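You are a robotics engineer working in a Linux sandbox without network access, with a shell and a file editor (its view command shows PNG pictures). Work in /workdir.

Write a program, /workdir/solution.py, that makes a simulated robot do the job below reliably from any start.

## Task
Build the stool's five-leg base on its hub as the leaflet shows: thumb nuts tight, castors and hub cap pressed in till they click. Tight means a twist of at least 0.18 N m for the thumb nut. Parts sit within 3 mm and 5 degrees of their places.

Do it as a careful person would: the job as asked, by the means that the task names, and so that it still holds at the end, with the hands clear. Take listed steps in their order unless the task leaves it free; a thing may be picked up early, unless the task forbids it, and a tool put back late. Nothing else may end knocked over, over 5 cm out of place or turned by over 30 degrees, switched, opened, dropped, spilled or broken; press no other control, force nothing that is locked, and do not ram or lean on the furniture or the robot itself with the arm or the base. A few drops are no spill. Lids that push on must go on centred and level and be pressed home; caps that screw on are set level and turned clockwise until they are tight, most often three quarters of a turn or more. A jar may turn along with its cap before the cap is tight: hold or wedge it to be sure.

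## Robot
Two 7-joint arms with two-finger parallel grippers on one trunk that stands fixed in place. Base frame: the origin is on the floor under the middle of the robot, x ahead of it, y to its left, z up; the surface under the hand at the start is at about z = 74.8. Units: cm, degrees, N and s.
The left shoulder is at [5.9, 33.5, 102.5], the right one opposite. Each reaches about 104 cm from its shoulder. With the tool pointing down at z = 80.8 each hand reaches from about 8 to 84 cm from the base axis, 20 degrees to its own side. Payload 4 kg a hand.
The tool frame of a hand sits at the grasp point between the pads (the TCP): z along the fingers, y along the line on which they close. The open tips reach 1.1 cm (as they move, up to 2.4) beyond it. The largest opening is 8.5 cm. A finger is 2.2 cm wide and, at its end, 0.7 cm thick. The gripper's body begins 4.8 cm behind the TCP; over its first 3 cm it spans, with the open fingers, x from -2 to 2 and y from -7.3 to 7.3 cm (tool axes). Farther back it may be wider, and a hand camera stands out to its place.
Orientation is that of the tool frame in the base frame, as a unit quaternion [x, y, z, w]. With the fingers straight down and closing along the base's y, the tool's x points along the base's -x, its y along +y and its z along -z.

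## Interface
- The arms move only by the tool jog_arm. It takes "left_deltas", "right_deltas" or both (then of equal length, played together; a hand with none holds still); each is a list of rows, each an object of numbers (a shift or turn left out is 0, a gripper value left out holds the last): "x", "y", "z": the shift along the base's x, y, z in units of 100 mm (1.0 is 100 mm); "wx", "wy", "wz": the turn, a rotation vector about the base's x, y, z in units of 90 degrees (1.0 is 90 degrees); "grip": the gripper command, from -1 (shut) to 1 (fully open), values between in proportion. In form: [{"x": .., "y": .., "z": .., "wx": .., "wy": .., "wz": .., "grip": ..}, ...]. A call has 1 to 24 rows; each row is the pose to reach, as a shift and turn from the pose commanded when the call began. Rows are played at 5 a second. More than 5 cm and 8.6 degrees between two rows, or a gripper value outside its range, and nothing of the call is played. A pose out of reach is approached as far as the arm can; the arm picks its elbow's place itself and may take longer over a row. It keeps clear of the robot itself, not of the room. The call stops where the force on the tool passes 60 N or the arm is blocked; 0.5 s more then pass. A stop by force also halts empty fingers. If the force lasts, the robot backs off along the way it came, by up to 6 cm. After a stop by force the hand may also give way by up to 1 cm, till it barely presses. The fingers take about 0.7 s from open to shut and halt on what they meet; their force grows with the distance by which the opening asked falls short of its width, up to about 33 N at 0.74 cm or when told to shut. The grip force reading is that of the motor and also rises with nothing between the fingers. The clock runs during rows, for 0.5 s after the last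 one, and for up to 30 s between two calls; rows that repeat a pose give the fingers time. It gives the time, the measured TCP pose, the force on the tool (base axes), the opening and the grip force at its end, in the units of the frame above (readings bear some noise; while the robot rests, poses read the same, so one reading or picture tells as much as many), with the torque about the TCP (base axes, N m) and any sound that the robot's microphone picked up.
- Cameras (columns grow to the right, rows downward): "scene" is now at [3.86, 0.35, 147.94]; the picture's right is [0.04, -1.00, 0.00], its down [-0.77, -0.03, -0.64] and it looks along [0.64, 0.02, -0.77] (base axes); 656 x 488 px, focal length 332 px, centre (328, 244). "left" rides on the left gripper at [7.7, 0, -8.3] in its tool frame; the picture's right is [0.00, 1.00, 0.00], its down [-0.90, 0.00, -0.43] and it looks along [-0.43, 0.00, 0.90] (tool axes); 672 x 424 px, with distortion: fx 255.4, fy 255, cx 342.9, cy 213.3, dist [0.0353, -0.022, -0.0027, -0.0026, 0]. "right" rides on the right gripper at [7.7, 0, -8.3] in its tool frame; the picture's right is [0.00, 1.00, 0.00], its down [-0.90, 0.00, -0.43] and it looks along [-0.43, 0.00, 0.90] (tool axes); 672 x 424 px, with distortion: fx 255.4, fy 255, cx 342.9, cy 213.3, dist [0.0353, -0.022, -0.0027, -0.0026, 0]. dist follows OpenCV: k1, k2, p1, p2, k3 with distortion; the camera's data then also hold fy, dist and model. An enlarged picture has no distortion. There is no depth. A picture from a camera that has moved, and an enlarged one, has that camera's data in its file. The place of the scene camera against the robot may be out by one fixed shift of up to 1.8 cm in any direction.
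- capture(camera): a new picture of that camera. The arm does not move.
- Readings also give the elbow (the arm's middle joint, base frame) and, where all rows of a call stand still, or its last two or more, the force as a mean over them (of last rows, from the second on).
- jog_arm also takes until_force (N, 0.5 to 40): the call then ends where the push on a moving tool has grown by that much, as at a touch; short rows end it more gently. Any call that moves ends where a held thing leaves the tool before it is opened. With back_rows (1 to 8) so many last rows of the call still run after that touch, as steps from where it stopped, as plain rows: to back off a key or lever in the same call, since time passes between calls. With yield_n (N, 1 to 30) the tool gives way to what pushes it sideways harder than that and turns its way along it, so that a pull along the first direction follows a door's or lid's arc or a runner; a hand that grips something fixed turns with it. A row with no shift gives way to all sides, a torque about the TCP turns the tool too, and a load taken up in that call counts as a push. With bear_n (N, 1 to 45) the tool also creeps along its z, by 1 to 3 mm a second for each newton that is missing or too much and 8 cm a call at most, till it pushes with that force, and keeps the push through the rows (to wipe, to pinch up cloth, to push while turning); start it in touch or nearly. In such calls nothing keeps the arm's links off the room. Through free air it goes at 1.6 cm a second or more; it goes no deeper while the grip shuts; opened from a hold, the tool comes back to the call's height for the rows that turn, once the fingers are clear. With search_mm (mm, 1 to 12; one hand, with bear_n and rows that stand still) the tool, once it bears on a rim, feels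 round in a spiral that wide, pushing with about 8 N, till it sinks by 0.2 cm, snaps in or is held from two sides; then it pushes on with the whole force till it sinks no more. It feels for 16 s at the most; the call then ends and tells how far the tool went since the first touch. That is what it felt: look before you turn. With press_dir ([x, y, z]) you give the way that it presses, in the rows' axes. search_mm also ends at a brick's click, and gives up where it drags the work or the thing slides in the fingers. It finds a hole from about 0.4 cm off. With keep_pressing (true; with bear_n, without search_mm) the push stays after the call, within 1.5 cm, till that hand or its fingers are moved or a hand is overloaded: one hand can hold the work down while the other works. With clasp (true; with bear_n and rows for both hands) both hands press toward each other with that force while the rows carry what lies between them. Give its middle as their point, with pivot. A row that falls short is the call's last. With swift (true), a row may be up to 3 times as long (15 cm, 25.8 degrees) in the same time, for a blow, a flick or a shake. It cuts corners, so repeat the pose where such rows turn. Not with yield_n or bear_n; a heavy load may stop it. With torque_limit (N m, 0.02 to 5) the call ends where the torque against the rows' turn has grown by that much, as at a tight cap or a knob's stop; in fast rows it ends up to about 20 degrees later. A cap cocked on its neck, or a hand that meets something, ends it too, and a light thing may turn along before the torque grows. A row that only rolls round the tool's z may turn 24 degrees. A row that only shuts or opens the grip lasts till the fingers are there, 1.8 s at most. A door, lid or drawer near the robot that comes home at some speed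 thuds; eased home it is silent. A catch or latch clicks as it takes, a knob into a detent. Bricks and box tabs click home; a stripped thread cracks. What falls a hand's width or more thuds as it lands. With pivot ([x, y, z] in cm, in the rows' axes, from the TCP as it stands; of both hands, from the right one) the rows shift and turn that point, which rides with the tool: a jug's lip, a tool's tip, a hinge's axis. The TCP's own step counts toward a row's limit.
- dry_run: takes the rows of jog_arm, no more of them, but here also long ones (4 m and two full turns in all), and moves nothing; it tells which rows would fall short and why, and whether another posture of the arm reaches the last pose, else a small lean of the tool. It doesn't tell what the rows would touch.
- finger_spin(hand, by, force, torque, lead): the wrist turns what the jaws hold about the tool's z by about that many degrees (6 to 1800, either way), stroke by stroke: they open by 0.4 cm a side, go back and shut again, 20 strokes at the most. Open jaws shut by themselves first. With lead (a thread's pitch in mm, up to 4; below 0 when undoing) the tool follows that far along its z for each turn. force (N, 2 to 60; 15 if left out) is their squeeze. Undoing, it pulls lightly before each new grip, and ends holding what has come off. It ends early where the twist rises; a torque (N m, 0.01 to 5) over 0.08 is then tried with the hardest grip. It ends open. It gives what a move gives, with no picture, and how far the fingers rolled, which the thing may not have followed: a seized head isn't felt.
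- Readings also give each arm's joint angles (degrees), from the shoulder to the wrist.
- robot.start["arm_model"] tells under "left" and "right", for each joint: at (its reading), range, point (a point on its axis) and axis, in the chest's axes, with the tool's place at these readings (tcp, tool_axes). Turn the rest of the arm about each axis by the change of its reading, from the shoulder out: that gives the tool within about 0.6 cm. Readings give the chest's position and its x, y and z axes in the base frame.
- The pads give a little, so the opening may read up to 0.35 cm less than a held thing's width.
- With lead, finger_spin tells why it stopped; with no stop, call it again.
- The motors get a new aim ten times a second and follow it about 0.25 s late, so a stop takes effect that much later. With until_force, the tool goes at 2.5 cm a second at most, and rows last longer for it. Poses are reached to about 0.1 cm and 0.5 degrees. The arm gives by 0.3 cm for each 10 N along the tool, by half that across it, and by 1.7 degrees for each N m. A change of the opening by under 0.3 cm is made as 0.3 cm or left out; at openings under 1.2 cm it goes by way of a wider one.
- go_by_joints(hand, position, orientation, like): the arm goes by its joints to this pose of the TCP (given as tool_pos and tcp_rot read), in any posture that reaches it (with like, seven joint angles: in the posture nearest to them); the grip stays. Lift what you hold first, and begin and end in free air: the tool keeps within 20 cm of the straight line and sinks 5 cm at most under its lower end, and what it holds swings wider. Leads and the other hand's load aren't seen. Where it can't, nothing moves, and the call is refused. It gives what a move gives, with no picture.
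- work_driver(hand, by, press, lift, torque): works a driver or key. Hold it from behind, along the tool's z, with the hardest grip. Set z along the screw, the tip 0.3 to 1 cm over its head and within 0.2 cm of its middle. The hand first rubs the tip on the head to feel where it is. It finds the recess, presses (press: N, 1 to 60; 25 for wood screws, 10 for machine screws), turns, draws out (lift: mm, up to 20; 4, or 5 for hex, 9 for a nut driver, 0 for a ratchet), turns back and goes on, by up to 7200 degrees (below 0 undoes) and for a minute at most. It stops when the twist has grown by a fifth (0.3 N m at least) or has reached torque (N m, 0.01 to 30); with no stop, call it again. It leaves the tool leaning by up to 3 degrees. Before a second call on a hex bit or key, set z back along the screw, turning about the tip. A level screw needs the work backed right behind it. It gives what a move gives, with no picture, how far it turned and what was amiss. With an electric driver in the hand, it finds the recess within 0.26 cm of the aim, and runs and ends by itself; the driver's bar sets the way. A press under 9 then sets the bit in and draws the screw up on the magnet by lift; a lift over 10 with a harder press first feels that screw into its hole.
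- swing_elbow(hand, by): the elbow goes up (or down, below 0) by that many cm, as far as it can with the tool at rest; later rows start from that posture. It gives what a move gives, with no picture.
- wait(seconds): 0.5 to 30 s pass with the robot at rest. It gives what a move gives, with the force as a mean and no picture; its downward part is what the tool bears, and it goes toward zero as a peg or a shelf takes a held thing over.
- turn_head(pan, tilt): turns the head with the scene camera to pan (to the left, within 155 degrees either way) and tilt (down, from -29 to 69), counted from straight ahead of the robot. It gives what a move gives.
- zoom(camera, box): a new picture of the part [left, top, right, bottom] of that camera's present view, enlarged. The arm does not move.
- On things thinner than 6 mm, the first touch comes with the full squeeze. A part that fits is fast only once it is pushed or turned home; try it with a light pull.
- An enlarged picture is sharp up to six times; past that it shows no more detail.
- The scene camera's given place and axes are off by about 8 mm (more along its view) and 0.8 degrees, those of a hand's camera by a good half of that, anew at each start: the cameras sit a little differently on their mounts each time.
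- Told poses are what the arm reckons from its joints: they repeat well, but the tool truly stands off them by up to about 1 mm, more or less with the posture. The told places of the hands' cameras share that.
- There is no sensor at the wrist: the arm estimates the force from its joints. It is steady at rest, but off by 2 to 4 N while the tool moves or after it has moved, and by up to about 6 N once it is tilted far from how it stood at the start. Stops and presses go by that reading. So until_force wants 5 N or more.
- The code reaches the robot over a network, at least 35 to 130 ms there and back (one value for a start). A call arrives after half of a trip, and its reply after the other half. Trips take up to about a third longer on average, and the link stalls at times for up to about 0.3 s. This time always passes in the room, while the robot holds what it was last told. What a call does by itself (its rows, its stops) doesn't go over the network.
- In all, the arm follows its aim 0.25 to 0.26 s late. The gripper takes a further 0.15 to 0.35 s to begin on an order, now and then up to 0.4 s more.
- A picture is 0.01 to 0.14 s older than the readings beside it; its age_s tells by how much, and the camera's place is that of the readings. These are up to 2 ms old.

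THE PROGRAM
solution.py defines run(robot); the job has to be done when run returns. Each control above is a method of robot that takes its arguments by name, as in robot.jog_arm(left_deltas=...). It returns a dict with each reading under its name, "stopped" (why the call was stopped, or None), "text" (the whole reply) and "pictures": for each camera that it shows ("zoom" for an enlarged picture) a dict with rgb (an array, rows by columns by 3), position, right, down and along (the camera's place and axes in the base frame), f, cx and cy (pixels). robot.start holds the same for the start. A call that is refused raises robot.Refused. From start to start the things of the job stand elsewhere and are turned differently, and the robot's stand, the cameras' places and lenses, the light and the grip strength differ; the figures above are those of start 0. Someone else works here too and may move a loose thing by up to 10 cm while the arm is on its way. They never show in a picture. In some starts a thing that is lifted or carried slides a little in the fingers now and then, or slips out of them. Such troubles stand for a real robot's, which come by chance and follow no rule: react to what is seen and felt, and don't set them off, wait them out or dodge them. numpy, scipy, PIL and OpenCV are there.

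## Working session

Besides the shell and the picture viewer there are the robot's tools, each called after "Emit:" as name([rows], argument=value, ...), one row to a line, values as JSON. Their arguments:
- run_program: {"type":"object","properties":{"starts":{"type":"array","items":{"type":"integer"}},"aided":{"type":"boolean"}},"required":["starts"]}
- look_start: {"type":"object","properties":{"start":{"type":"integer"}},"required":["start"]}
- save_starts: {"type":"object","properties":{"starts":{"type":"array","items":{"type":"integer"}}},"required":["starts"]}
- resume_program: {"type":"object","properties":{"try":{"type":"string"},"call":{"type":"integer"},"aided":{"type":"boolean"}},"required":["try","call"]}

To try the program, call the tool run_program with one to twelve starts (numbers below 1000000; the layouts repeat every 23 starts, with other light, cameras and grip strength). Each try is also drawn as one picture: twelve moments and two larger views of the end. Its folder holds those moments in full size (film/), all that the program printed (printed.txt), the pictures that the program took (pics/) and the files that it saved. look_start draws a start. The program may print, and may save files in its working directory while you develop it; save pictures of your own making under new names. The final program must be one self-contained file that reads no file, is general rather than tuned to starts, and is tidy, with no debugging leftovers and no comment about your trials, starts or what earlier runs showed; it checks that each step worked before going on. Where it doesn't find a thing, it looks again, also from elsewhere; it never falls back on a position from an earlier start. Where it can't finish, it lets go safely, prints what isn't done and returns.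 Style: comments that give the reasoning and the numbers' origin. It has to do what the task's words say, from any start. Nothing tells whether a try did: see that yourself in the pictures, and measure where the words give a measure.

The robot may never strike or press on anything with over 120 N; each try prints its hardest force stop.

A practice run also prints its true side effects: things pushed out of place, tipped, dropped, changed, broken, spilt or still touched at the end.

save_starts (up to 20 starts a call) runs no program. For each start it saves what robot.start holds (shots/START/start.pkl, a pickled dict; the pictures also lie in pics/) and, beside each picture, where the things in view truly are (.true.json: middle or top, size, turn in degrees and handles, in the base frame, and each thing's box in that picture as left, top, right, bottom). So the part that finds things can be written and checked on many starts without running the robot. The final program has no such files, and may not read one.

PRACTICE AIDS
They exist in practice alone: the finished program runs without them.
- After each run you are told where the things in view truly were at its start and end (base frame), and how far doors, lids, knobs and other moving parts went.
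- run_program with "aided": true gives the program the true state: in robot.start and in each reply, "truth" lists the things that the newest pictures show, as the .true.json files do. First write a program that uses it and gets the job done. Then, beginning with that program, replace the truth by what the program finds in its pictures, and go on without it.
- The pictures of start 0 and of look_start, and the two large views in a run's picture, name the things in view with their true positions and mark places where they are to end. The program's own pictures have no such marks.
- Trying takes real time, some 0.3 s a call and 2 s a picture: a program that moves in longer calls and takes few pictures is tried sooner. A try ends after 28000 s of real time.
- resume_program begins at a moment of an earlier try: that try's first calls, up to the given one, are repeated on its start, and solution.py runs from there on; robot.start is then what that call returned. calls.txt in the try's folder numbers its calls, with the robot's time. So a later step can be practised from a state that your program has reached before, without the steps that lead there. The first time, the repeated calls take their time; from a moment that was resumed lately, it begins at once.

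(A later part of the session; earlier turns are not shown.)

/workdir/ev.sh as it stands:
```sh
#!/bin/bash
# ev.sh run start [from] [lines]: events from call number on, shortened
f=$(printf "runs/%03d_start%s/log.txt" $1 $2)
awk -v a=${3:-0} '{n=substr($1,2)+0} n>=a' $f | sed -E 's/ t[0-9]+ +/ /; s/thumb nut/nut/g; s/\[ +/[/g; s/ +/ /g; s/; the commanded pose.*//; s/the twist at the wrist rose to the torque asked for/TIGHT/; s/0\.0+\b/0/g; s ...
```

```bash
cd /workdir; cat dev/p60_planner.py
```

```text
# ----------------------------------------------------------------------------------------------
# Planning: which part to take, with which hand and grip, and where to put it. Costs only rank
# the choices; they are set by judgement, on a scale where a hand that leans by 40 degrees costs 1.
# ----------------------------------------------------------------------------------------------

Grips = collections.namedtuple("Grips", "holds picks widths costs")
Spot = collections.namedtuple("Spot", "pose base")  # base: the fixed thing that takes the part there, or None
Move = collections.namedtuple("Move", "cost thing arm hold pick width spare spot")

ALL_ROUND = np.arange(0.0, 360, 15)


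def grips(centre, closing, approach, width, bites, pitches=(0,), cost=0.0, askew=0, aside=0):
    """Grips that close along one line through a part: the tool's pose in the part's frame, holding and picking.

    A bite is how far the fingertips reach past that line; the first is the best. The tool is pitched about
    the line, and the pads may stand aside of it. Askew, the tool is also rolled when it picks; the closing
    pads then turn the part toward square, till friction holds it at about 12 degrees.
    """
    frame = pose(centre, np.column_stack([np.cross(closing, approach), closing, approach]))
    for (rank, bite), pitch, flip in itertools.product(enumerate(bites), pitches, (0, 180)):
        at, back = frame @ turn(EY, pitch), shift(aside, 0, bite - fingertip(width)) @ turn(EZ, flip)
        hold, pick = at @ turn(EX, [np.clip(askew, -12, 12), askew]) @ back
        yield hold, pick, width, cost + 0.4 * rank


def is_clear_of(kind, hold, width):
    """Whether nothing of a part but what they grip is in the fingers' way, with 0.15 cm to spare."""
    x, y, z = carried(inverse(hold), kind.shape.edge_points).T
    return np.abs(y[(np.abs(x) < 1.25) & (z < fingertip(width) + 0.15)]).max() < width / 2 + 0.1


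def leg_grips():
    """Across the tapering sides, best between the stud's hole and the leg's balance."""
    for x, cost in ((4.5, 0.0), (6.3, 0.15), (8.2, 0.4), (3.2, 0.5), (10.0, 0.8)):
        width = 3.2 - 0.09 * max(0, x - 2.7)
        yield from grips((x, 0, 1.2), EY, -EZ, width, (0.7, 0.35, 0), (0, 15, -15, 30, -30, 45, -45), cost)
        # These are for legs that lie almost out of reach, on their backs or on their sides.
        for askew in (12, -12, 22, -22):
            price = cost + 2 + abs(askew) / 12
            yield from grips((x, 0, 1.2), EY, -EZ, width, (0.1, -0.3), (0, 15, -15, 30, -30), price, askew)
        yield from grips((x, 0, 1.2), EY, EZ, width, (0, 0.6), (0, 20, -20), cost)
        for side in (EY, -EY):
            yield from grips((x, 0, 1.2), EZ, side, LEG_HEIGHT, (-0.2, 0.6), (0, 20, -20), cost)


def ring_grips():
    """By the outside of the collar, with the fingertips just over the plate."""
    for closing in turn(EZ, np.arange(0.0, 180, 12))[:, :3, 0]:
        yield from grips((0, 0, 0.8), closing, -EZ, 5.72, (0.33,))
        yield from grips((0, 0, 0.8), closing, -EZ, 5.72, (0.15,), (10, -10), 1.5)


def from_all_round(options):
    """Grips on a round part are given from its +x side, and serve to pick it from any side."""
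    return ((hold, spin @ pick, *rest) for hold, pick, *rest in options for spin in turn(EZ, ALL_ROUND))


def rim_grips(height, width, bites, low_height):
    """Across the widest part of a nut or the cap.

    When it lies upside down, only the pads' corners can get at it from the side; low_height is for those.
    """
    yield from grips((0, 0, height), EY, -EZ, width, bites, ALL_ROUND[:13])
    yield from grips((0, 0, low_height), EY, EZ, width, (0.25,), (-30, -45, -60), 0.5, aside=-0.75)


def nut_grips():
    # By the knob. The fingertips have to stay over the hub's tube when the nut is home.
    yield from rim_grips(1.85, 2.6, (0.53, 0.25), 1.7)
    # With the pads a little aside, when it stands against something.
    yield from grips((0, 0, 1.85), EY, -EZ, 2.6, (0.53,), (0, 15, -15), 1.5, aside=0.55)
    # By the sleeve, when it is upside down.
    by_sleeve = grips((0, 0, 0.5), EY, EZ, 1.36, (0.5, 0.2, -0.1), (0, -15, -30, -45, -60), 0.5)
    yield from (grip for grip in by_sleeve if is_clear_of(NUT, grip[0], 1.36))
    # From end to end, or with the pads' edges, when it lies on its side in a tight place.
    yield from grips((0, 0, 1.2), EZ, -EX, 2.4, (0.4,), (0, 15, -15), 2)
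    for aside in (0.9, -0.9):
        yield from grips((0, 0, 1.85), EY, -EX, 2.6, (0.4,), (0, 20, -20, -40), 2, aside=aside)


def castor_grips():
    # Across the wheels' faces: the grip for pressing it in.
    yield from grips((-0.3, 0, 0), EY, -EZ, 4.4, (1.2, 0.6), ALL_ROUND)
    # From the neck to the end of the hood: pitched by 45 degrees, this stands a lying castor up.
    yield from grips((-0.12, 0, -0.45), EX, -EZ, 4.8, (1.3, 0.7), ALL_ROUND, 0.2)
    # From the hood to the tread, to get a lying castor out of a tight place.
    # Near the stem only the upper wheel will do.
    for side, angle in itertools.product((EY, -EY), ALL_ROUND[:12]):
        closing = turn(EY, -angle)[:3, 0]
        # The hood's radius is 2.3 cm and the tread's 2.0; each end of the hood is 6 degrees short of a half circle.
        far = max(2.0, round(2.3 * np.cos(np.radians(min(angle, 180 - angle) + 6)), 2))
        middle, width = (far - 2.3) / 2 * closing - 1.3 * side, 2.3 + far
        # With a pad on an end of the hood, the stem has a long lever to turn the castor in the fingers.
        cost = 1.0 if far == 2.0 else 2.0
        options = grips(middle, closing, side, width, (1.6, 0.7, 0.35, 0), (0, 15, -15, 30, -30), cost)
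        yield from (grip for grip in options if is_clear_of(CASTOR, grip[0], width))
    # By the neck, with the stem between the pads, when only that sticks out of a tight place.
    for closing in turn(EZ, np.arange(0.0, 180, 22.5))[:, :3, 0]:
        options = grips((-STEM_OFFSET, 0, -3.2), closing, EZ, 1.66, (1.1, 0.7), np.arange(-90, 91, 22.5), 4)
        yield from (grip for grip in options if is_clear_of(CASTOR, grip[0], 1.66))


def cap_grips():
    return rim_grips(1.3, 4.7, (0.3, 0, -0.3), 1.15)


GRIPS = {kind: Grips(*map(np.array, zip(*family)))
         for kind, family in ((LEG, leg_grips()), (RING, ring_grips()), (NUT, from_all_round(nut_grips())),
                              (CASTOR, castor_grips()), (CAP, from_all_round(cap_grips())))}
# How much wider than the part the fingers open, their margin to the sides, and the cost of having no more room.
FITS = ((2.0, 0.6, 0.0), (1.3, 0.4, 0.7), (0.8, 0.2, 1.8), (0.6, 0, 4.0))
LETTING_GO = 0.9  # the fingers open by this much to let go: more than the pads' give, yet little beside a neighbour
STEEPEST = 66  # beyond this lean the gripper's body comes too near the table
# A part is turned over in stages, and only let go where it lies still, so that it doesn't roll away.
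# These are the directions in the part that are up at each stage, the last stage first.
STAGES = {LEG: [[EZ]], RING: [[EZ]], NUT: [[EZ], [EX]], CAP: [[EZ], [EX]], CASTOR: [[EY, -EY], [ON_ITS_HOOD, EX]]}
# The rarer ways of lying still: a nut on its rim, or on its rim and its sleeve; the cap on its rim; a castor
# on its neck, or on its treads with its neck or its hood as a prop.
ODD_RESTS = {NUT: [EX, (0.906, 0, 0.423)], CAP: [EX], CASTOR: [EX, (0.79, 0, -0.613), (-0.83, 0, -0.558)]}


def spun(kind, spots):
    """The spots with every turn about the part's axis that makes no difference to it."""
    turns = FIFTHS if kind is RING else turn(EZ, ALL_ROUND) if kind.round else [np.eye(4)]
    return [Spot(spot.pose @ T, spot.base) for spot in spots for T in turns]


def nearest_rest(thing):
    """The direction in a thing that is up when it lies still much as it lies now."""
    up, rests = thing.pose[2, :3], np.array([*thing.kind.rests, *ODD_RESTS.get(thing.kind, [])])
    return rests[np.argmax(rests @ ((np.hypot(*up[:2]), 0, up[2]) if thing.kind.round else up))]


def is_seat(spot):
    """Whether a spot is a part's place in the finished base."""
    return spot.base is not None and spot.base.kind is not KIT


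def distance_to_segments(points, starts, ends):
    """How far points are from the nearest of these lines, as seen from above."""
    points, starts, spans = points[..., None, :2], starts[:, :2], (ends - starts)[:, :2]
    share = np.clip(np.sum((points - starts) * spans, -1) / np.sum(spans * spans, -1), 0, 1)
    return np.linalg.norm(points - starts - share[..., None] * spans, axis=-1).min(-1)


class Planner:
    def __init__(self, scene, arms):
        self.scene, self.arms = scene, arms
        self.shunned = []  # the arms and tool poses with which something has failed
        self.visited = []  # where parts were set down since one was last seated

    def heights(self, *without):
        return Heights(self.scene, [thing for thing in self.scene.things if thing not in without])

    def seats(self, kind):
        """The places for this kind of part in the finished base that are still empty."""
        stand = self.scene.stand
        studs = stand.pose @ FIFTHS @ shift(STUD_CIRCLE)
        if kind is CASTOR:
            # The leaflet shows the wheels trailing outward. Before the legs are in, their seats stand for them.
            legs = [leg for leg in self.scene.all(LEG) if leg.fixed]
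            legs = legs if len(legs) == LEG.count else [Thing(LEG, T) for T in studs]
            trailing = shift(LEG_LENGTH + STEM_OFFSET, 0, LEG_HEIGHT + STEM_COLLAR)
            spots = [Spot(leg.pose @ trailing, leg) for leg in legs]
        else:
            poses = {LEG: studs,
                     RING: [stand.pose @ shift(z=LEG_HEIGHT)],
                     NUT: studs @ shift(z=LEG_HEIGHT + RING_PLATE),
                     CAP: [stand.pose @ shift(z=TUBE_TOP - CAP_PLUG)]}[kind]
            spots = [Spot(T, stand) for T in poses]
        seated = [thing.pose[:3, 3] for thing in self.scene.all(kind) if thing.fixed]
        return [spot for spot in spots if all(np.linalg.norm(at - spot.pose[:3, 3]) > 2.5 for at in seated)]

    def seat_of(self, thing):
        """The empty seat that a loose part is at, or None."""
        seats = spun(thing.kind, self.seats(thing.kind))
        return next((seat for seat in seats if are_near(seat.pose, thing.pose, 1.2, 20)), None)

    def holes(self):
        """The poses of a castor that stands in the kit's rail."""
        return [Spot(kit.pose @ hole @ turn(EZ, yaw) @ shift(STEM_OFFSET, 0, STEM_COLLAR), kit)
                for kit in self.scene.all(KIT) for hole in RAIL_HOLES for yaw in ALL_ROUND]

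    def hole_of(self, thing):
        """The spot in the rail that a thing stands in, or None."""
        if thing.kind is not CASTOR or angle_between(thing.pose[:3, 2], EZ) > 18:
            return None
        collar = carried(thing.pose, (-STEM_OFFSET, 0, -STEM_COLLAR))
        for kit in self.scene.all(KIT):
            if np.linalg.norm((kit.pose @ RAIL_HOLES)[:, :3, 3] - collar, axis=1).min() < 1:
                return Spot(thing.pose, kit)
        return None

    def in_the_way(self, kind, points, margin=0):
        """Whether a part at these points would be hemmed in by the finished base, or by castors in the rail."""
        stand = self.scene.stand.pose
        tips = carried(stand @ FIFTHS, (STUD_CIRCLE + LEG_LENGTH + STEM_OFFSET, 0, 0))
        # Half a leg or the rail, half a castor, and an open finger come to about 6 cm.
        # A castor can be gripped only from a few sides, so it needs room for the gripper's body as well.
        room = (10 if kind is CASTOR else 6.5) + margin
        near = distance_to_segments(points, np.tile(stand[:3, 3], (5, 1)), tips) < room
        for kit in self.scene.all(KIT):
            holes = (kit.pose @ RAIL_HOLES)[:, :3, 3]
            near = near | (distance_to_segments(points, holes[:1], holes[-1:]) < 5.5 + margin)
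        return near

    def is_clutter(self, thing):
        """Whether a loose part should be cleared away before more is built. The ring is taken from above."""
        stowed = self.hole_of(thing) or self.seat_of(thing)
        return thing.kind is not RING and self.in_the_way(thing.kind, thing.centre) and not stowed

    def clearings(self, thing, heights):
        """Level, free places for a thing, spread out, and those nearest to the hub first."""
        radius = thing.kind.shape.radius
        points = square(56, 2.5).reshape(-1, 3) + self.scene.middle * (1, 1, 0)
        # An upright hand reaches 72 cm from its shoulder; what lies farther out is hard to take again.
        near = np.min([np.linalg.norm((points - arm.shoulder)[:, :2], axis=1) for arm in self.arms], 0) < 74
        free = (self.scene.within_table(points) > radius + 3) & ~self.in_the_way(thing.kind, points, 1)
        points = points[near & free]
        flat, room = round(radius, 1), round(radius + 2.5, 1)
        points[:, 2] = heights.rise(points, flat)
        # The table and the kit's board will do. The board's pins are low enough for the fingers to stay over them.
        level = (heights.rise(points, -flat) > -0.05) & (points[:, 2] < heights.table_height + 1)
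        points = points[level & (heights.rise(points, room) < 0.9)]
        hub = self.scene.hub
        chosen = []
        for point in sorted(points, key=lambda p: np.linalg.norm(p - hub) + 0.5 * np.linalg.norm(p - thing.centre)):
            if all(np.linalg.norm(point - other) > 7 for other in chosen):
                chosen.append(point)
        return chosen

    def lying(self, kind, ups, places, lift=0):
        """Spots for a part to lie at these places, turned any way, with one of these directions in it pointing up."""
        spots = []
        for attitude in (swing(up, EZ) for up in ups):
            middle, low = carried(attitude, kind.shape.middle), carried(attitude, kind.shape.corners)[:, 2].min()
            base = turn(EZ, np.arange(0.0, 360, 30)) @ shift(-middle[0], -middle[1], lift - low) @ attitude
            spots += [Spot(T, None) for place in places for T in pose(place) @ base]
        return spots

    def effort(self, arm, T, room=1.0):
        """The cost of working at tool poses T, with the hand also backing off along its fingers, and rising."""
        cost = np.where(lean_of(T) < STEEPEST, (lean_of(T) / 40) ** 2, np.inf)
        for poses, weight in ((T, 1.0), (T @ shift(z=-HOVER * room), 0.3), (shift(z=6 * room) @ T, 0.3)):
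            possible = np.isfinite(cost)
            cost[possible] += weight * arm.strain(poses[possible])
        # What has failed once is tried again only for want of better, and not after the third time.
        failures = sum(are_near(T, failed, 3, 20) for owner, failed in self.shunned if owner is arm)
        return cost + np.where(failures < 3, 4 * failures, np.inf)

    def picks(self, arm, kind, T, heights):
        """The numbers of the grips by which an arm can take a part at T, their costs, and the spare openings."""
        family = GRIPS[kind]
        at = T @ family.picks
        # A camera that hangs low sees the part from the side, which tells its place badly.
        cost = family.costs + self.effort(arm, at) + 0.8 * np.maximum(0, -at[:, 2, 0])
        spare = np.zeros(len(cost))
        for width in np.unique(family.widths):
            left = np.flatnonzero(np.isfinite(cost) & (family.widths == width))
            for extra, margin, price in FITS:
                if len(left):
                    clear = headroom_from_hover(heights, at[left], width, width + extra, margin) > 0.12
                    cost[left[clear]] += price
                    spare[left[clear]] = extra
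                    left = left[~clear]
        index = np.flatnonzero(spare)
        return index, cost[index], spare[index]

    def deliveries(self, arm, kind, index, spots):
        """The cost of setting a part down, for each of these grips and each spot."""
        family = GRIPS[kind]
        poses = np.array([spot.pose for spot in spots]) @ family.holds[index, None]
        lean = lean_of(poses)
        # In a seat, a nut is turned about the tool's axis, and a push fit wants a straight push.
        seating = np.where(lean > {NUT: 1, CAP: 1, CASTOR: 32}.get(kind, STEEPEST), np.inf, lean / 30)
        if kind is NUT:
            # Nor can it be turned in a grip that is off its axis.
            seating[np.linalg.norm(family.holds[index, :2, 3], axis=1) > 0.01] = np.inf
        if kind is CASTOR:
            # It is pressed in by its wheels, and best with the camera on the side of its stem.
            seating += np.where(family.widths[index] == 4.4, 0.8 * (family.holds[index, 0, 0] > 0), np.inf)[:, None]
        seats = np.array([is_seat(spot) for spot in spots])
        cost, effort = np.where(seats, seating, 0), np.full(lean.shape, np.inf)
        effort[np.isfinite(cost)] = self.effort(arm, poses[np.isfinite(cost)])
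        # A seat can't be chosen, so at the edge of the reach less room for backing off has to do.
        far = seats & np.isfinite(cost) & np.isinf(effort)
        effort[far] = 3 + self.effort(arm, poses[far], 0.35)
        return cost + effort

    def crowding(self, spots, heights):
        """The cost of putting a part where it hems in another, will be hemmed in, or could fall off the table.

        Places where one was put in vain count as taken.
        """
        def nearness(centres):
            distances = np.linalg.norm((places[:, None] - np.reshape(centres, (-1, 3)))[..., :2], axis=-1)
            return np.maximum(0, 8 - distances).sum(1)  # two castors with an open finger between them need 8 cm

        places = np.array([spot.pose[:3, 3] for spot in spots])
        others = [thing for thing in heights.loose.things if thing.kind is not RING]
        lying = [thing.centre for thing in others if not self.hole_of(thing)]
        to_come = [seat.pose[:3, 3] for seat in self.seats(CASTOR)]
        brink = np.maximum(0, 10 - self.scene.within_table(places))  # a castor that topples may roll that far
        # What is seated stays for good, so that weighs more.
        return np.where([is_seat(spot) for spot in spots], 3 * nearness([thing.centre for thing in others]),
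                        0.8 * (nearness(lying + self.visited + to_come) + brink))

    def moves(self, thing, spots, heights, now=True):
        """The ways to take a thing to one of the spots in one go, the cheapest first.

        If that isn't for now, what stands at the spots is left out of account.
        """
        kind, family = thing.kind, GRIPS[thing.kind]
        body = kind.shape.edge_points[::4]
        if now and spots:
            # A part may touch what is fixed at its spot, but nothing loose.
            rises = heights.loose.rise(carried(np.array([spot.pose for spot in spots]), body), 0.4).max(1)
            spots = [spot for spot, rise in zip(spots, rises) if rise < 0 or not spot.base]
        if not spots:
            return
        covered = heights.loose.rise(carried(thing.pose, body), -0.2).max() > 0.5
        distance = np.linalg.norm(np.array([spot.pose[:3, 3] for spot in spots]) - thing.centre, axis=1)
        spot_costs = 0.01 * distance + now * self.crowding(spots, heights)
        options = []
        for arm in self.arms:
            index, cost, spare = self.picks(arm, kind, thing.pose, heights)
            # A part that lies under another comes later, and changing hands takes time.
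            cost += 3 * covered + 0.8 * arm.is_at(arm.parking, 1, 5)
            # Keep to a plan that the hand is already poised for.
            cost -= 1.5 * is_poised(arm, thing.pose @ family.picks[index])
            total = cost[:, None] + self.deliveries(arm, kind, index, spots) + spot_costs
            # Where there are many spots, the few best grips for each will do.
            best = np.argsort(total, 0)[:3 + 1000 // len(spots)]
            options += [(total[g, s], arm, index[g], spare[g], spots[s])
                        for (_, s), g in np.ndenumerate(best) if np.isfinite(total[g, s])]
        for cost, arm, grip, spare, spot in sorted(options, key=lambda option: option[0]):
            hold, width = family.holds[grip], family.widths[grip]
            if not now or room_to_let_go(heights, spot.pose @ hold, width):
                yield Move(cost, thing, arm, hold, thing.pose @ family.picks[grip], width, spare, spot)

    def direct(self, thing, spots, *without):
        """The cheapest way to take a thing to one of the spots in one go, supposing some others gone, or None."""
        return next(self.moves(thing, spots, self.heights(thing, *without)), None)

    def by_way_of(self, thing, stops, spots, now):
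        """The move to one of the stops that is best when the move on to one of the spots is counted too."""
        heights, best, tried = self.heights(thing), None, set()
        for move in self.moves(thing, stops, heights):
            if best and (len(tried) >= 25 or move.cost > best.cost):
                break
            # However a round thing is turned at a stop, it goes on from there in the same way.
            stop = move.spot.pose[:3, 3 if thing.kind.round else slice(4)].round(2).tobytes()
            if stop not in tried:
                tried.add(stop)
                onward = next(self.moves(Thing(thing.kind, move.spot.pose), spots, heights, now), None)
                if onward:
                    best = cheapest([best, move._replace(cost=move.cost + onward.cost)])
        return best

    def stage(self, thing, now, away_from=()):
        """A move that brings a thing nearer to being seated: to the rail, to a free place, or more upright."""
        def is_away(place):
            return all(np.linalg.norm((place - other.centre)[:2]) > 8 for other in away_from)

        kind, spots = thing.kind, spun(thing.kind, self.seats(thing.kind))
        if kind is CASTOR:
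            holes = self.holes()
            move = self.by_way_of(thing, [hole for hole in holes if is_away(hole.pose[:3, 3])], spots, now)
            if move:
                return move
            spots = holes
        places = list(filter(is_away, self.clearings(thing, self.heights(thing))))
        # If it can't be turned at all where it is, it first goes to a more open place as it lies.
        as_it_lies = [nearest_rest(thing)]
        for count, ups in enumerate(STAGES[kind] + [as_it_lies], kind is CASTOR):
            if kind is LEG and ups is as_it_lies:
                return self.tip_over(thing, places)
            for some in (places[:14], places[14:]):
                move = self.by_way_of(thing, self.lying(kind, ups, some), spots, now)
                if move:
                    return move._replace(cost=move.cost + 3 * count)
            spots = spots + self.lying(kind, ups, places[::3])
        return None

    def tip_over(self, leg, places):
        """A leg can't be rolled by a quarter turn in the fingers, so it is let go past its balance and tips on."""
        tilt = angle_between(leg.pose[:3, 2], EZ)
        # Its section of 3.2 by 2.4 cm balances at 53 degrees from flat. The lower finger needs room under it.
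        for angle, lift in ((30, 0), (42, 0.2), (118, 0.8)):
            ups = carried(turn(EX, np.array([angle, -angle])), EZ)
            move = tilt > angle + 15 and self.direct(leg, self.lying(LEG, ups, places, lift))
            if move:
                return move._replace(cost=move.cost + 8)
        return None

    def refuge(self, move):
        """The best free spot for the part of a move that has failed, held as it is now, or None."""
        arm, thing, heights = move.arm, move.thing, self.heights(move.thing)
        ups = [up for stage in STAGES[thing.kind] for up in stage]
        spots = self.lying(thing.kind, ups, self.clearings(thing, heights)[:14])
        if not spots:
            return None
        poses = np.array([spot.pose for spot in spots]) @ arm.hold
        cost = self.effort(arm, poses) + self.crowding(spots, heights)
        return next((spots[k] for k in np.argsort(cost)
                     if np.isfinite(cost[k]) and room_to_let_go(heights, poses[k], move.width)), None)

    def unblock(self, things, spots):
        """A move that takes away a loose thing which keeps one of the things from being taken, or from its spot."""
        for thing in things:
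            places = np.array([thing.centre] + [spot.pose[:3, 3] for spot in spots])
            distance = {other: np.linalg.norm(places - other.centre, axis=1).min()
                        for other in self.scene.loose() if other is not thing}
            for other in sorted((other for other in distance if distance[other] < 15), key=distance.get)[:3]:
                if (spots and self.direct(thing, spots, other)) or self.hems_in(other, thing):
                    move = self.stage(other, False, (other, thing))
                    if move:
                        return move
        return None

    def hems_in(self, other, thing):
        """Whether there are far more ways to take a thing once the other is gone."""
        counts = [sum(len(self.picks(arm, thing.kind, thing.pose, heights)[0]) for arm in self.arms)
                  for heights in (self.heights(thing), self.heights(thing, other))]
        return counts[1] > 2 * counts[0]

    def next_move(self, kind):
        """The next move toward seating one more part of this kind, or None if there is none."""
        # Things are cleared away while the legs don't yet hem them in; the small ones first, before the rail fills.
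        later = PARTS[PARTS.index(kind) + 1:] + (CASTOR,)  # a seated castor would hem in a loose one too
        clutter = [thing for thing in self.scene.loose() if thing.kind in later and self.is_clutter(thing)]
        things, spots = self.scene.loose(kind), spun(kind, self.seats(kind))
        return (cheapest(self.stage(thing, False) for thing in clutter if thing.kind is not CASTOR)
                or cheapest(self.stage(thing, False) for thing in clutter if thing.kind is CASTOR)
                or cheapest(self.direct(thing, spots) for thing in things)
                or cheapest(self.stage(thing, True) for thing in things)
                or self.unblock(clutter, []) or self.unblock(things, spots))


def cheapest(moves):
    return min(filter(None, moves), key=lambda move: move.cost, default=None)


def is_poised(arm, picks):
    """Whether the hand hovers before these poses, near enough to go straight to them."""
    return are_near(picks @ shift(z=-HOVER), arm.tool, 2.5, 18)


def room_to_let_go(heights, T, width):
    """Whether the fingers can open at tool pose T, and back off from there."""
    return headroom_from_hover(heights, T, width, width + LETTING_GO, 0.2) > 0
```

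```bash
cd /workdir; ./ev.sh 24 81 400 30 220; grep -E "^(42[5-9]|43[0-9]|44[0-2]) " runs/024_start81/calls.log | cut -c1-330
```

```text
#403 between True e0.88 [-0.07 0.08 -0.03] 3.6 true[-0.05 -0.06 0.03]/0
#409 in hand [-0.08 0.45 0.14 8.21 -0.25 -1.7 ] goal [-0.04 -0.02 0 ] true[0.01 0.01 -0.02]/6
#413 lower True [0.01 -0.03 0.1 -0.17 0.3 -0.06] F [-1.2, -0.8, 6.1]
#417 sits True e0.90 [0.01 0.03 0.1 ] 0.5 true[-0.07 -0.04 0.04]/0
#417 review
#424 sits True e0.91 [0.01 -0.03 0.02] 0.4 true[0.02 -0.04 0.04]/0
#424 sits True e0.76 [0 -0.07 0.02] 0.6 true[0.01 -0.07 0.04]/0
#424 sits True e0.91 [0.02 -0.07 0.05] 0.9 true[-0.01 -0.06 0.04]/0
#424 sits True e0.87 [-0.03 0.01 0.04] 0.4 true[-0.11 -0.06 0.04]/0
#424 inspect right clamp ring[41.4 -39.7 76.2]/0 e0.58 -> hub[50 -5. 80.] c3.4 w5.7+2.0 lean 0/0
#425 short row 6, 7 (row 6: joint 6, 7 at its end (1 is at the shoulder); short by 0.6 cm and 20 degrees; another posture of the arm reaches the last pose)
#426 short row 6 (row 6: joint 6, 7 at its end (1 is at the shoulder); short by 0.6 cm and 20 degrees; another posture of the arm reaches the last pose)
#426 inspect right clamp ring[41.4 -39.7 76.2]/0 e0.58 -> hub[50 -5. 80.] c3.4 w5.7+2.0 lean 0/0
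#431 TRANSFER right clamp ring[41.3 -39.6 76.2]/0 e0.70 -> hub[50 -5. 80.] c1.9 w5.7+2.0 lean 0/0
#437 between True e0.62 [0.04 -0.04 -0.05] 0.3 true[-0.05 -0.08 0.04]/0
#440 stopped stopped in row 13 (right hand): the held thing left the tool
#440 PRINT a part slipped out of the fingers
#441 heard thud, thud
#441 look everywhere; missing []
#450 refresh 1s new castor[45. -28.5 78.5]/3 e0.46; gone castor[42.5 -30.8 78.5]; gone clamp ring[41.3 -39.6 76.2]
#450 table 19 ['hub[51.6 -5.5 77.7]/0 e0.18', 'kit[51.6 -38.3 75.6]/0 e0.37', 'leaflet[86.1 -1.2 87.2]/0 e0.48']
#469 refresh 0s new nut[65.8 -19.6 74.5]/0 e0.87; gone nut[65.8 -19.5 75.2]
#546 PRINT there is no way to go on with the clamp ring
#547 look everywhere; missing ['clamp ring']
#557 table 19 ['hub[51.6 -5.5 77.7]/0 e0.18', 'kit[51.6 -38.3 75.6]/0 e0.37', 'leaflet[86.1 -1.2 87.2]/0 e0.48']
#620 refresh 0s new nut[42.5 13.4 74.5]/0 e0.81; gone nut[42.5 13.2 75.2]
#654 PRINT there is no way to go on with the clamp ring
#655 look everywhere; missing ['clamp ring']
#664 table 19 ['hub[51.6 -5.5 77.7]/0 e0.18', 'kit[51.6 -38.3 75.6]/0 e0.37', 'leaflet[86.1 -1.2 87.2]/0 e0.48']
#721 refresh 0s new nut[42.5 13.2 75.2]/0 e0.81; gone nut[42.5 13.4 74.5]
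425 t755 dry_run right 12   {'right hand would fall short': 'row 6, 7 (row 6: joint 6, 7 at its end (1 is at the shoulder); short by 0.6 cm and 20.0 degrees; another posture of the arm reaches the last pose)'}
426 t755 dry_run right 6   {'right hand would fall short': 'row 6 (row 6: joint 6, 7 at its end (1 is at the shoulder); short by 0.6 cm and 20.0 degrees; another posture of the arm reaches the last pose)'}
427 t755 dry_run right 12   {'every row is in reach': ''}
428 t758 jog_arm right 1  grip 7.7 p[49.99, -6.38, 102.87] F[-1.1, -3.6, -0.5] T[0.49, -0.34, -0.17] w7.77 q[4, 26, -25, 83, -8, 65, 67]  
429 t762 jog_arm right 16  p[41.41, -39.69, 85.93] F[-0.2, -1.4, -1.3] T[0.25, -0.02, -0.09] w7.77 q[-24, 24, -17, 118, 11, 39, 106]  
430 t762 capture   {'camera': 'right'}  {'taken': ''}
431 t762 zoom   {'camera': 'right'}  {'1.75 times; it has an f, cx and cy of its own': ''}
432 t762 dry_run right 11   {'every row is in reach': ''}
433 t764 jog_arm right 3  p[41.38, -39.59, 85.52] F[1.5, -0.7, -0.1] T[0.06, 0.13, -0.07] w7.77 q[-22, 24, -14, 118, 9, 39, 96]  
434 t769 jog_arm right 22 {'until_force': 8} p[41.35, -39.69, 77.91] F[-1.0, -3.7, -0.6] T[0.5, -0.26, 0.11] w7.77 q[-18, 34, -10, 122, 13, 25, 93]  
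435 t770 jog_arm right 1  p[41.35, -39.59, 78.02] F[-1.9, -2.9, -1.1] T[0.38, -0.43, -0.15] w7.77 q[-18, 34, -10, 122, 14, 25, 92]  
436 t770 capture   {'camera': 'right'}  {'taken': ''}
437 t770 zoom   {'camera': 'right'}  {'1.22 times; it has an f, cx and cy of its own': ''}
438 t772 jog_arm right 1  grip 0.0 p[41.34, -39.58, 78.03] F[-1.8, -2.8, -0.5] T[0.41, -0.48, -0.2] w5.77 q[-18, 34, -10, 122, 14, 25, 92]  
439 t774 jog_arm right 5 {'until_force': 11} p[41.33, -39.63, 79.52] F[-2.6, -2.5, -6.3] T[0.33, -0.37, -0.18] w5.77 q[-18, 32, -11, 122, 13, 27, 92]  
440 t777 jog_arm right 14  p[45.09, -25.15, 86.37] F[0.2, -1.9, -1.5] T[0.3, -0.13, -0.18] w0.0 q[14, 26, 3, 111, -2, 43, 18] stopped in row 13 (right hand): the held thing left the tool; the commanded pose is now the measured one 
441 t778 jog_arm right 2  p[45.04, -25.17, 87.95] F[-1.1, -2.2, -1.1] T[0.24, -0.21, -0.2] w0.0 q[14, 24, 3, 110, -2, 46, 18]  {'heard': 'thud, thud'}
442 t783 jog_arm right 21  p[29.96, -73.03, 99.02] F[-0.5, -2.1, -1.5] T[0.26, -0.04, -0.17] w0.0 q[-48, 24, 17, 86, -8, 70, 76]  
```

```bash
cd /workdir; cat dev/lab.py | head -90; ./ev.sh 24 79 1100 60 200
```

```text
import sys,glob,pickle,time,json
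sys.path.insert(0,'/workdir')
from mont import mont
for f in sorted(glob.glob('/workdir/dev/p[0-9][0-9]_*.py')): exec(compile(open(f).read(),f,'exec'))
np.set_printoptions(precision=2,suppress=True,linewidth=170)
def load(run,start='*'):
    S=pickle.load(open(sorted(glob.glob(f'/workdir/runs/{run:03d}_start{start}'))[0]+'/shots.pkl','rb'))
    return {s['tag']:s for s in S}
def overlay(scene,pic,tile=0,things=None,grip=False,scale=1,bright=1):
    im=np.clip(pic.tiles[tile][1]*pic.balance*bright,0,255).astype(np.uint8)
    im=cv2.resize(im,None,fx=scale,fy=scale,interpolation=cv2.INTER_CUBIC)
    B=[(t.kind.shape,t.pose) for t in (scene.things if things is None else things)]+([pic.gripper] if grip and pic.gripper else [])
    for sh,T in B:
        if sh is (pic.gripper or [0])[0]: P=sh.edge_points[sh.cast(carried(inverse(T),pic.eye),sh.edge_points-carried(inverse(T),pic.eye))[0]>.99]
        else: P=sh.outline(carried(inverse(T),pic.eye),2000)[0]
        for u in (pic.pixels(pic.slopes(carried(T,P)),tile)*scale-.5): cv2.circle(im,(int(u[0]*16),int(u[1]*16)),8,(255,0,255),-1,cv2.LINE_AA,4)
    return im
def top(scene,pic,c=(60,0),half=(36,70),size=.1,things=None):
    x,y=np.meshgrid(np.arange(half[0],-half[0],-size)+c[0],np.arange(half[1],-half[1],-size)+c[1],indexing='ij')
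    z=scene.table_height+1.5
    im=np.clip(pic.colours(np.stack([x,y,0*x+z],-1))[0],0,255).astype(np.uint8)
    def px(P):
        P=pic.eye+(P-pic.eye)*((z-pic.eye[2])/(P[:,2:]-pic.eye[2])); return np.c_[(half[1]+c[1]-P[:,1])/size,(half[0]+c[0]-P[:,0])/size]
    for t in (scene.things if things is None else things):
        sh=t.kind.shape
        for u in px(carried(t.pose,sh.outline(carried(inverse(t.pose),pic.eye),2000)[0])): cv2.circle(im,(int(u[0]*16),int(u[1]*16)),6,(255,0,255),-1,cv2.LINE_AA,4)
    cv2.polylines(im,[px(np.c_[scene.table,[scene.table_height]*4]).astype(np.int32)],True,(255,255,0))
    return im
def head(s):
    S=load(10 if s in(3,8,9) else 11,s); pic=Picture(Camera('scene'),S['full'])
    for t in S:
        if t[0]=='t' and t!='truth': pic.add(S[t])
    tr=S['truth']['truth']
    while isinstance(tr,dict): tr=tr.get('things') or tr.get('scene')
    return S,pic,tr

def tpose(t):
    return np.array(t['centre'])
NAMES={'stool leg':LEG,'clamp ring':RING,'thumb nut':NUT,'stool castor':CASTOR,'hub cap':CAP}
def tcentre(th):
    return carried(th.pose,{LEG:(6.25,0,1.2),CASTOR:(0,0,-1.4),NUT:(0,0,1.2),RING:(0,0,.6),CAP:(0,0,.9)}[th.kind])
def survey0(s):
    S,pic,tr=head(s); sc=Scene(0)
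    pic.set_balance(sc); sc.find_table(pic); pic.set_balance(sc)
    sc.search(pic,FIXTURES,(60,0),75); pic.set_balance(sc)
    sc.refresh(pic,np.array([60.,0,75]),65)
    return S,pic,tr,sc
def compare(sc,tr,tol=.6,ttol=8,align=True):
    pairs=[]; out=[]
    for t in tr:
        k=NAMES.get(t['name']); L=sc.all(k)
        if not L: out.append('MISSING '+t['name']); continue
        th=min(L,key=lambda th:np.linalg.norm(tcentre(th)-t['centre'])); pairs.append((t,th,tcentre(th)-t['centre']))
    D=np.array([p[2] for p in pairs]); A=np.array([[1,*p[0]['centre'][:2]] for p in pairs])
    if align:
        w=(np.linalg.norm(D-np.median(D,0),axis=1)<1.5)*1.
        for _ in range(4):
            R=D-A@np.linalg.lstsq(A*w[:,None],D*w[:,None],rcond=None)[0]; w=1/(1+(np.linalg.norm(R,axis=1)/.3)**2)
        D=R
    for (t,th,_),d in zip(pairs,D):
        tilt=angle_between(th.pose[:3,2],EZ); dy=wrapped(heading(th.pose[:3,0])-t['yaw']) if th.kind is LEG else 0
        if np.linalg.norm(d)>tol or abs(tilt-t['tilt'])>ttol or abs(dy)>4: out.append('%s@%s d%s tilt %.0f/%d dy %.0f c%.1f e%.2f'%(th.kind.name,t['centre'],d.round(1),tilt,t['tilt'],dy,th.colour,th.edges))
    return out

KINDS={k.name:k for k in FIXTURES+PARTS}
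def look(run,start,n):
    fs=sorted(glob.glob(f'/workdir/runs/{run:03d}_start{start}/look*.pkl')); f=min(fs,key=lambda f:abs(int(f[-8:-4])-n))
    d=pickle.load(open(f,'rb')); sc=Scene(d.get('bearing',-36 if int(start)%23==17 else 0)); sc.table,sc.table_height=d['table'],d['h']
    for name,T,fixed,e in d['things']:
        t=Thing(KINDS[name],T); t.fixed=fixed; t.edges=t.trust=e; sc.things.append(t)
    sc.ground=Heights(sc,[t for t in sc.things if t.fixed])
    tiles=[dict(s,rgb=cv2.imdecode(s['rgb'],1)) for s in d['tiles']]
    cam=Camera(d['cam']); cam.mount=d['mount']
    pic=Picture(cam,tiles[0],d['offset'],(gripper_shape(round(d['opening'],1)),d['tool']) if d['tool'] is not None else None)
    for s in tiles[1:]: pic.add(s)
    pic.set_balance(sc)
    if d['tool'] is None: pic.set_balance(sc)
    return sc,pic,d
def desc(t): return 'None' if t is None else '%s%s/%.0f s%.1f c%.2f e%.2f'%(t.kind.name,t.centre.round(1),angle_between(t.pose[:3,2],EZ),t.score,t.colour,t.edges)
def near(sc,kind,p): return min(sc.all(kind),key=lambda t:np.linalg.norm(t.centre[:len(p)]-p))
def show(ims,cols=2,name='a',width=560):
    ims=[cv2.resize(i,(width,int(i.shape[0]*width/i.shape[1])),interpolation=cv2.INTER_AREA) for i in ims]
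    h=max(i.shape[0] for i in ims); ims=[np.pad(i,((0,h-i.shape[0]),(0,0),(0,0))) for i in ims]
    while len(ims)%cols: ims.append(0*ims[0])
    cv2.imwrite(f'/workdir/tmp/{name}.png',np.vstack([np.hstack(ims[k:k+cols]) for k in range(0,len(ims),cols)])[...,::-1])
#1100 TRANSFER right hub cap[75.1 -42. 75.7]/0 e0.88 -> hub[60 0 81.] c-0.3 w4.7+2.0 lean 0/0
#1106 between True e0.95 [0.02 0.03 0.1 ] 0.8 true[0 0.12 -0.01]/0
#1111 in hand [0.14 0 -0.04 0.38 -1.43 0.05] goal [0.01 0.04 -0.02] 
#1115 heard snap
#1115 stopped stopped in row 1 (right hand): it sank and bears again, or is held from two sides
#1116 lower True [0.01 -0.01 0.24 -0.46 0.27 -0.12] F [-0.8, -2.4, -1.8]
#1120 sits False e0.87 [0 -0.02 0.3 ] 1.3 
#1120 TRANSFER right hub cap[60.1 -0.5 81.9]/0 e0.81 -> hub[60 0 81.] c-0.7 w4.7+2.0 lean 0/0
#1127 between True e0.89 [0 0.01 -0.09] 1.1 
#1130 take False 6.76
#1130 inspect right hub cap[60.1 -0.5 81.9]/0 e0.81 -> hub[60 0 81.] c0.8 w4.7+2.0 lean 0/0
#1134 TRANSFER right hub cap[60 -0.5 81.9]/0 e0.95 -> hub[60 0 81.] c-0.7 w4.7+2.0 lean 0/0
#1140 between True e0.92 [0.01 -0.02 -0.06] 1.1 
#1143 take False 6.72
#1143 inspect right hub cap[60 -0.5 81.9]/0 e0.95 -> hub[60 0 81.] c0.8 w4.7+2.0 lean 0/0
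#1147 TRANSFER right hub cap[60.1 -0.5 81.8]/0 e0.90 -> hub[60 0 81.] c-0.7 w4.7+2.0 lean 0/0
#1153 between True e0.91 [0.02 -0.01 -0.02] 1.2 
#1156 take False 6.72
#1156 inspect right hub cap[60.1 -0.5 81.8]/0 e0.90 -> hub[60 0 81.] c0.8 w4.7+2.0 lean 0/0
#1160 TRANSFER right hub cap[60 -0.5 81.9]/0 e0.93 -> hub[60 0 81.] c-0.7 w4.7+2.0 lean 0/0
#1166 between True e0.91 [0.04 -0.03 -0.09] 1.2 
#1169 take False 6.76
#1169 inspect right hub cap[60 -0.5 81.9]/0 e0.93 -> hub[60 0 81.] c0.8 w4.7+2.0 lean 0/0
#1173 TRANSFER right hub cap[60.1 -0.5 81.9]/0 e0.91 -> hub[60 0 81.] c-0.7 w4.7+2.0 lean 0/0
#1179 between True e0.91 [0.03 -0.03 -0.03] 1.0 
#1182 take False 6.76
#1182 inspect right hub cap[60.1 -0.5 81.9]/0 e0.91 -> hub[60 0 81.] c0.8 w4.7+2.0 lean 0/0
#1186 TRANSFER right hub cap[60.1 -0.5 81.9]/0 e0.88 -> hub[60 0 81.] c-0.7 w4.7+2.0 lean 0/0
#1192 between True e0.92 [-0.03 -0.06 -0.09] 1.3 
#1195 take False 6.68
#1195 inspect right hub cap[60.1 -0.5 81.9]/0 e0.88 -> hub[60 0 81.] c1.3 w4.7+2.0 lean 0/0
#1197 short row 5, 6, 7 (row 5: joint 7 at its end (1 is at the shoulder); short by 0.2 cm and 48.0 degrees; another posture of the arm reaches the last pose)
#1198 short row 5, 6 (row 5: joint 7 at its end (1 is at the shoulder); short by 0.2 cm and 48.0 degrees; another posture of the arm reaches the last pose)
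#1198 inspect left hub cap[60.1 -0.5 81.9]/0 e0.88 -> hub[60 0 81.] c1.6 w4.7+2.0 lean 0/0
#1207 TRANSFER left hub cap[60.1 -0.5 81.9]/0 e0.89 -> hub[60 0 81.] c-0.7 w4.7+2.0 lean 0/0
#1213 between True e0.92 [0 -0.01 -0.05] 1.3 
#1216 take False 6.72
#1216 inspect left hub cap[60.1 -0.5 81.9]/0 e0.89 -> hub[60 0 81.] c0.8 w4.7+2.0 lean 0/0
#1220 TRANSFER left hub cap[60 -0.6 81.9]/0 e0.95 -> hub[60 0 81.] c-0.7 w4.7+2.0 lean 0/0
#1226 between True e0.95 [-0.01 0 -0.08] 1.1 
#1229 take False 6.72
#1229 inspect left hub cap[60 -0.6 81.9]/0 e0.95 -> hub[60 0 81.] c0.8 w4.7+2.0 lean 0/0
#1230 short row 6, 7, 8 (row 6: joint 7 at its end (1 is at the shoulder); short by 0.5 cm and 67.0 degrees; another posture of the arm reaches the last pose)
#1231 short row 6 (row 6: joint 7 at its end (1 is at the shoulder); short by 0.5 cm and 67.0 degrees; another posture of the arm reaches the last pose)
#1231 inspect left hub cap[60 -0.6 81.9]/0 e0.95 -> hub[60 0 81.] c0.8 w4.7+2.0 lean 0/0
#1235 TRANSFER left hub cap[60.1 -0.5 81.9]/0 e0.88 -> hub[60 0 81.] c-0.7 w4.7+2.0 lean 0/0
#1241 between True e0.92 [0 0 -0.06] 1.3 
#1244 take False 6.68
#1244 inspect left hub cap[60.1 -0.5 81.9]/0 e0.88 -> hub[60 0 81.] c0.8 w4.7+2.0 lean 0/0
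#1248 TRANSFER left hub cap[60.1 -0.5 81.9]/0 e0.91 -> hub[60 0 81.] c-0.7 w4.7+2.0 lean 0/0
#1254 between True e0.88 [0.01 0 -0.06] 1.1 
#1257 take False 6.68
#1257 inspect left hub cap[60.1 -0.5 81.9]/0 e0.91 -> hub[60 0 81.] c1.0 w4.7+2.0 lean 0/0
#1261 TRANSFER left hub cap[60 -0.5 81.9]/0 e0.93 -> hub[60 0 81.] c-0.6 w4.7+2.0 lean 0/0
#1267 between True e0.92 [0.03 -0.02 -0.03] 1.0 
#1270 take False 6.76
#1270 inspect left hub cap[60 -0.5 81.9]/0 e0.93 -> hub[60 0 81.] c0.8 w4.7+2.0 lean 0/0
#1274 TRANSFER left hub cap[60.1 -0.5 81.9]/0 e0.92 -> hub[60 0 81.] c0.3 w4.7+0.8 lean 0/0
#1281 between True e0.90 [0.02 0 -0.1 ] 1.2 
#1284 lift stuck [1.3, 0.6, -0.1]
```

```bash
cd /workdir; grep -E "^(110[7-9]|111[0-9]|112[0-9]|1130|128[0-9]|129[0-9]) " runs/024_start79/calls.log | grep -v -E "capture|zoom" | cut -c1-300 | sed -E 's/q\[[^]]*\]//'; ./ev.sh 24 79 1284 20 200
```

```text
1107 t2753 jog_arm right 1  grip 0.0 p[75.06, -41.98, 78.02] F[-1.9, 0.1, -0.6] T[0.1, -0.2, 0.0] w4.68   
1108 t2754 jog_arm right 5 {'until_force': 11} p[75.08, -42.0, 79.5] F[-1.0, 0.3, -1.7] T[-0.01, -0.07, 0.0] w4.68   
1109 t2760 jog_arm right 22  p[60.02, -0.52, 86.72] F[-1.8, 1.0, -0.4] T[-0.03, -0.22, 0.02] w4.68   
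1112 t2761 jog_arm right 5 {'until_force': 8} p[59.9, -0.55, 85.11] F[-1.8, 0.5, -0.6] T[0.02, -0.17, 0.03] w4.68   
1113 t2762 jog_arm right 1  p[60.05, -0.46, 85.14] F[-1.3, 0.2, -0.7] T[0.03, -0.12, 0.03] w4.68   
1114 t2764 jog_arm right 10 {'until_force': 6} p[59.94, -0.47, 84.49] F[-2.7, -0.5, -0.1] T[0.03, -0.3, 0.02] w4.68  stopped in row 7 (right hand): the force on the tool changed by as much as was asked; the commanded pose now lies on the row's line, as far along as the 
1115 t2769 jog_arm right 1 {'bear_n': 8, 'press_dir': [0, 0, -1], 'search_mm': 3} p[59.95, -0.47, 84.02] F[-0.8, -1.8, -1.1] T[0.08, 0.0, -0.02] w4.68  stopped in row 1 (right hand): it sank and bears again, or is held from two sides; the commanded pose is now the measu
1116 t2770 jog_arm right 1  p[59.95, -0.47, 84.02] F[-0.8, -2.4, -1.8] T[0.08, 0.0, -0.01] w4.68   
1117 t2771 jog_arm right 1  grip 5.6 p[59.93, -0.39, 84.09] F[-1.4, -0.3, -0.2] T[0.01, -0.17, -0.09] w5.64   
1118 t2774 jog_arm right 10  p[59.79, -0.31, 92.12] F[-1.0, -0.3, 0.1] T[0.05, -0.1, -0.08] w5.6   
1121 t2774 dry_run right 8   {'every row is in reach': ''}
1122 t2776 jog_arm right 1  grip 6.7 p[59.77, -0.31, 92.08] F[-1.0, -0.3, 0.1] T[0.05, -0.1, -0.08] w6.72   
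1123 t2777 jog_arm right 3  p[60.07, -0.5, 92.18] F[-0.1, 0.6, 1.0] T[0.07, 0.07, -0.03] w6.72   
1124 t2782 jog_arm right 22 {'until_force': 8} p[60.12, -0.46, 84.75] F[-0.1, -0.4, 0.4] T[0.02, 0.03, -0.04] w6.72   
1125 t2783 jog_arm right 1  p[60.13, -0.45, 84.8] F[-0.6, -0.3, 0.8] T[0.01, -0.02, -0.05] w6.72   
1128 t2785 jog_arm right 1  grip 0.0 p[60.17, -0.44, 85.18] F[-0.1, 0.4, 4.2] T[-0.08, 0.0, -0.08] w0.0   
1129 t2787 jog_arm right 1  grip 6.7 p[60.17, -0.43, 85.19] F[-0.7, 0.2, -1.4] T[-0.1, -0.04, -0.06] w6.76   
1130 t2789 jog_arm right 6  p[60.02, -0.56, 92.44] F[-1.2, 0.5, -1.4] T[0.07, -0.1, -0.01] w6.76   
1282 t2994 jog_arm left 1  grip 0.0 p[60.0, -0.49, 84.32] F[1.0, 0.5, 3.6] T[-0.12, 0.1, -0.08] w4.6   
1283 t2996 jog_arm left 5 {'until_force': 11} p[60.0, -0.49, 84.32] F[1.9, 0.2, 0.4] T[-0.14, 0.15, -0.08] w4.6  stopped in row 4 (left hand): the force on the tool changed by as much as was asked; the commanded pose now lies on the row's line, as far along as the tool 
1284 t2997 jog_arm left 8 {'until_force': 7} p[60.0, -0.49, 84.32] F[1.3, 0.6, -0.1] T[-0.14, 0.16, -0.08] w4.6  stopped in row 4 (left hand): the force on the tool changed by as much as was asked; the commanded pose now lies on the row's line, as far along as the tool 
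1285 t2998 jog_arm left 1  p[60.0, -0.49, 84.32] F[0.7, 1.0, 2.4] T[-0.13, 0.18, -0.09] w4.6   
1286 t3000 jog_arm left 7 {'bear_n': 30, 'press_dir': [0, 0, -1]} p[59.99, -0.49, 84.3] F[-8.4, 6.9, 30.3] T[0.09, 0.42, -0.07] w4.6   
1287 t3001 jog_arm left 1  p[59.99, -0.49, 84.3] F[-4.4, 4.1, 17.8] T[-0.02, 0.26, -0.06] w4.6   
1288 t3002 jog_arm left 1  grip 5.6 p[59.98, -0.48, 84.29] F[1.3, 0.0, 0.4] T[-0.07, 0.11, -0.08] w5.6   
1289 t3005 jog_arm left 11  p[59.99, -0.51, 91.2] F[1.3, 0.0, -3.1] T[0.05, 0.2, -0.18] w5.6   
1292 t3009 jog_arm left 16  p[47.69, 36.49, 95.09] F[1.0, -0.8, -1.2] T[0.3, 0.08, -0.02] w5.6   
1293 t3013 jog_arm left 16  p[29.85, 73.06, 98.96] F[0.4, 0.1, -0.5] T[0.15, -0.12, -0.06] w5.6   
1294 t3014 swing_elbow left  {'by': 15} p[29.86, 73.0, 98.95] F[0.1, 0.3, -0.3] T[0.08, -0.14, -0.04] w5.6   {'left hand out of reach, approached as far as the arm can': 'row 1'}
1295 t3019 jog_arm right 17  p[46.84, -37.67, 100.99] F[-2.6, -0.3, 0.0] T[0.15, -0.24, -0.19] w6.68   
1296 t3022 jog_arm right 16  p[60.06, -1.53, 102.88] F[-2.2, -1.3, 0.5] T[0.14, -0.19, -0.17] w6.68   
1299 t3025 jog_arm right 1  p[60.04, -1.4, 102.89] F[-2.2, -0.6, 1.0] T[0.09, -0.16, -0.21] w6.68   
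#1284 lift stuck [1.3, 0.6, -0.1]
#1291 sits True e0.93 [0.01 -0.02 0.22] 1.3 
#1291 review
#1298 sits True e0.87 [0.05 -0.04 0.03] 0.3 true[0.03 0 -0.01]/0
#1298 sits True e0.76 [-0.04 -0.07 0.01] 0.4 true[-0.08 -0.01 -0.01]/0
#1298 sits True e0.87 [0.08 -0.08 0.08] 1.9 true[0.09 -0.03 -0.01]/0
#1298 sits True e0.80 [0.08 0.01 0.02] 0.3 true[-0.02 -0.02 -0.01]/0
#1298 sits True e0.86 [0.02 -0.05 -0.06] 0.5 true[-0.07 0.04 -0.01]/0
#1298 sits True e0.80 [-0.01 -0.05 -0.06] 0.5 true[-0.06 0.06 -0.01]/0
#1298 sits True e0.85 [-0.03 -0.04 -0.09] 1.3 true[-0.04 0.05 -0.01]/0
#1298 sits True e0.87 [0.02 0 -0.06] 0.4 true[-0.05 0.05 -0.01]/0
#1298 sits True e0.89 [0.05 -0.04 -0.07] 0.7 true[-0.06 -0.01 -0.01]/0
#1298 sits True e0.79 [0.12 -0.02 0 ] 2.8 true[0.02 0.12 0.04]/0
#1298 sits True e0.55 [-0.03 -0.01 -0.01] 1.2 true[0.01 -0.05 -0.06]/0
#1298 sits True e0.79 [0.09 -0.05 0.08] 0.8 true[0 -0.15 -0.06]/0
#1298 sits True e0.75 [0.09 -0.01 0.09] 0.7 true[-0.06 -0.04 -0.06]/0
#1298 sits True e0.80 [-0.13 0.11 0.18] 0.3 
#1302 PRINT The base is built.
#1302 end real 1916 s, 222 MB
```

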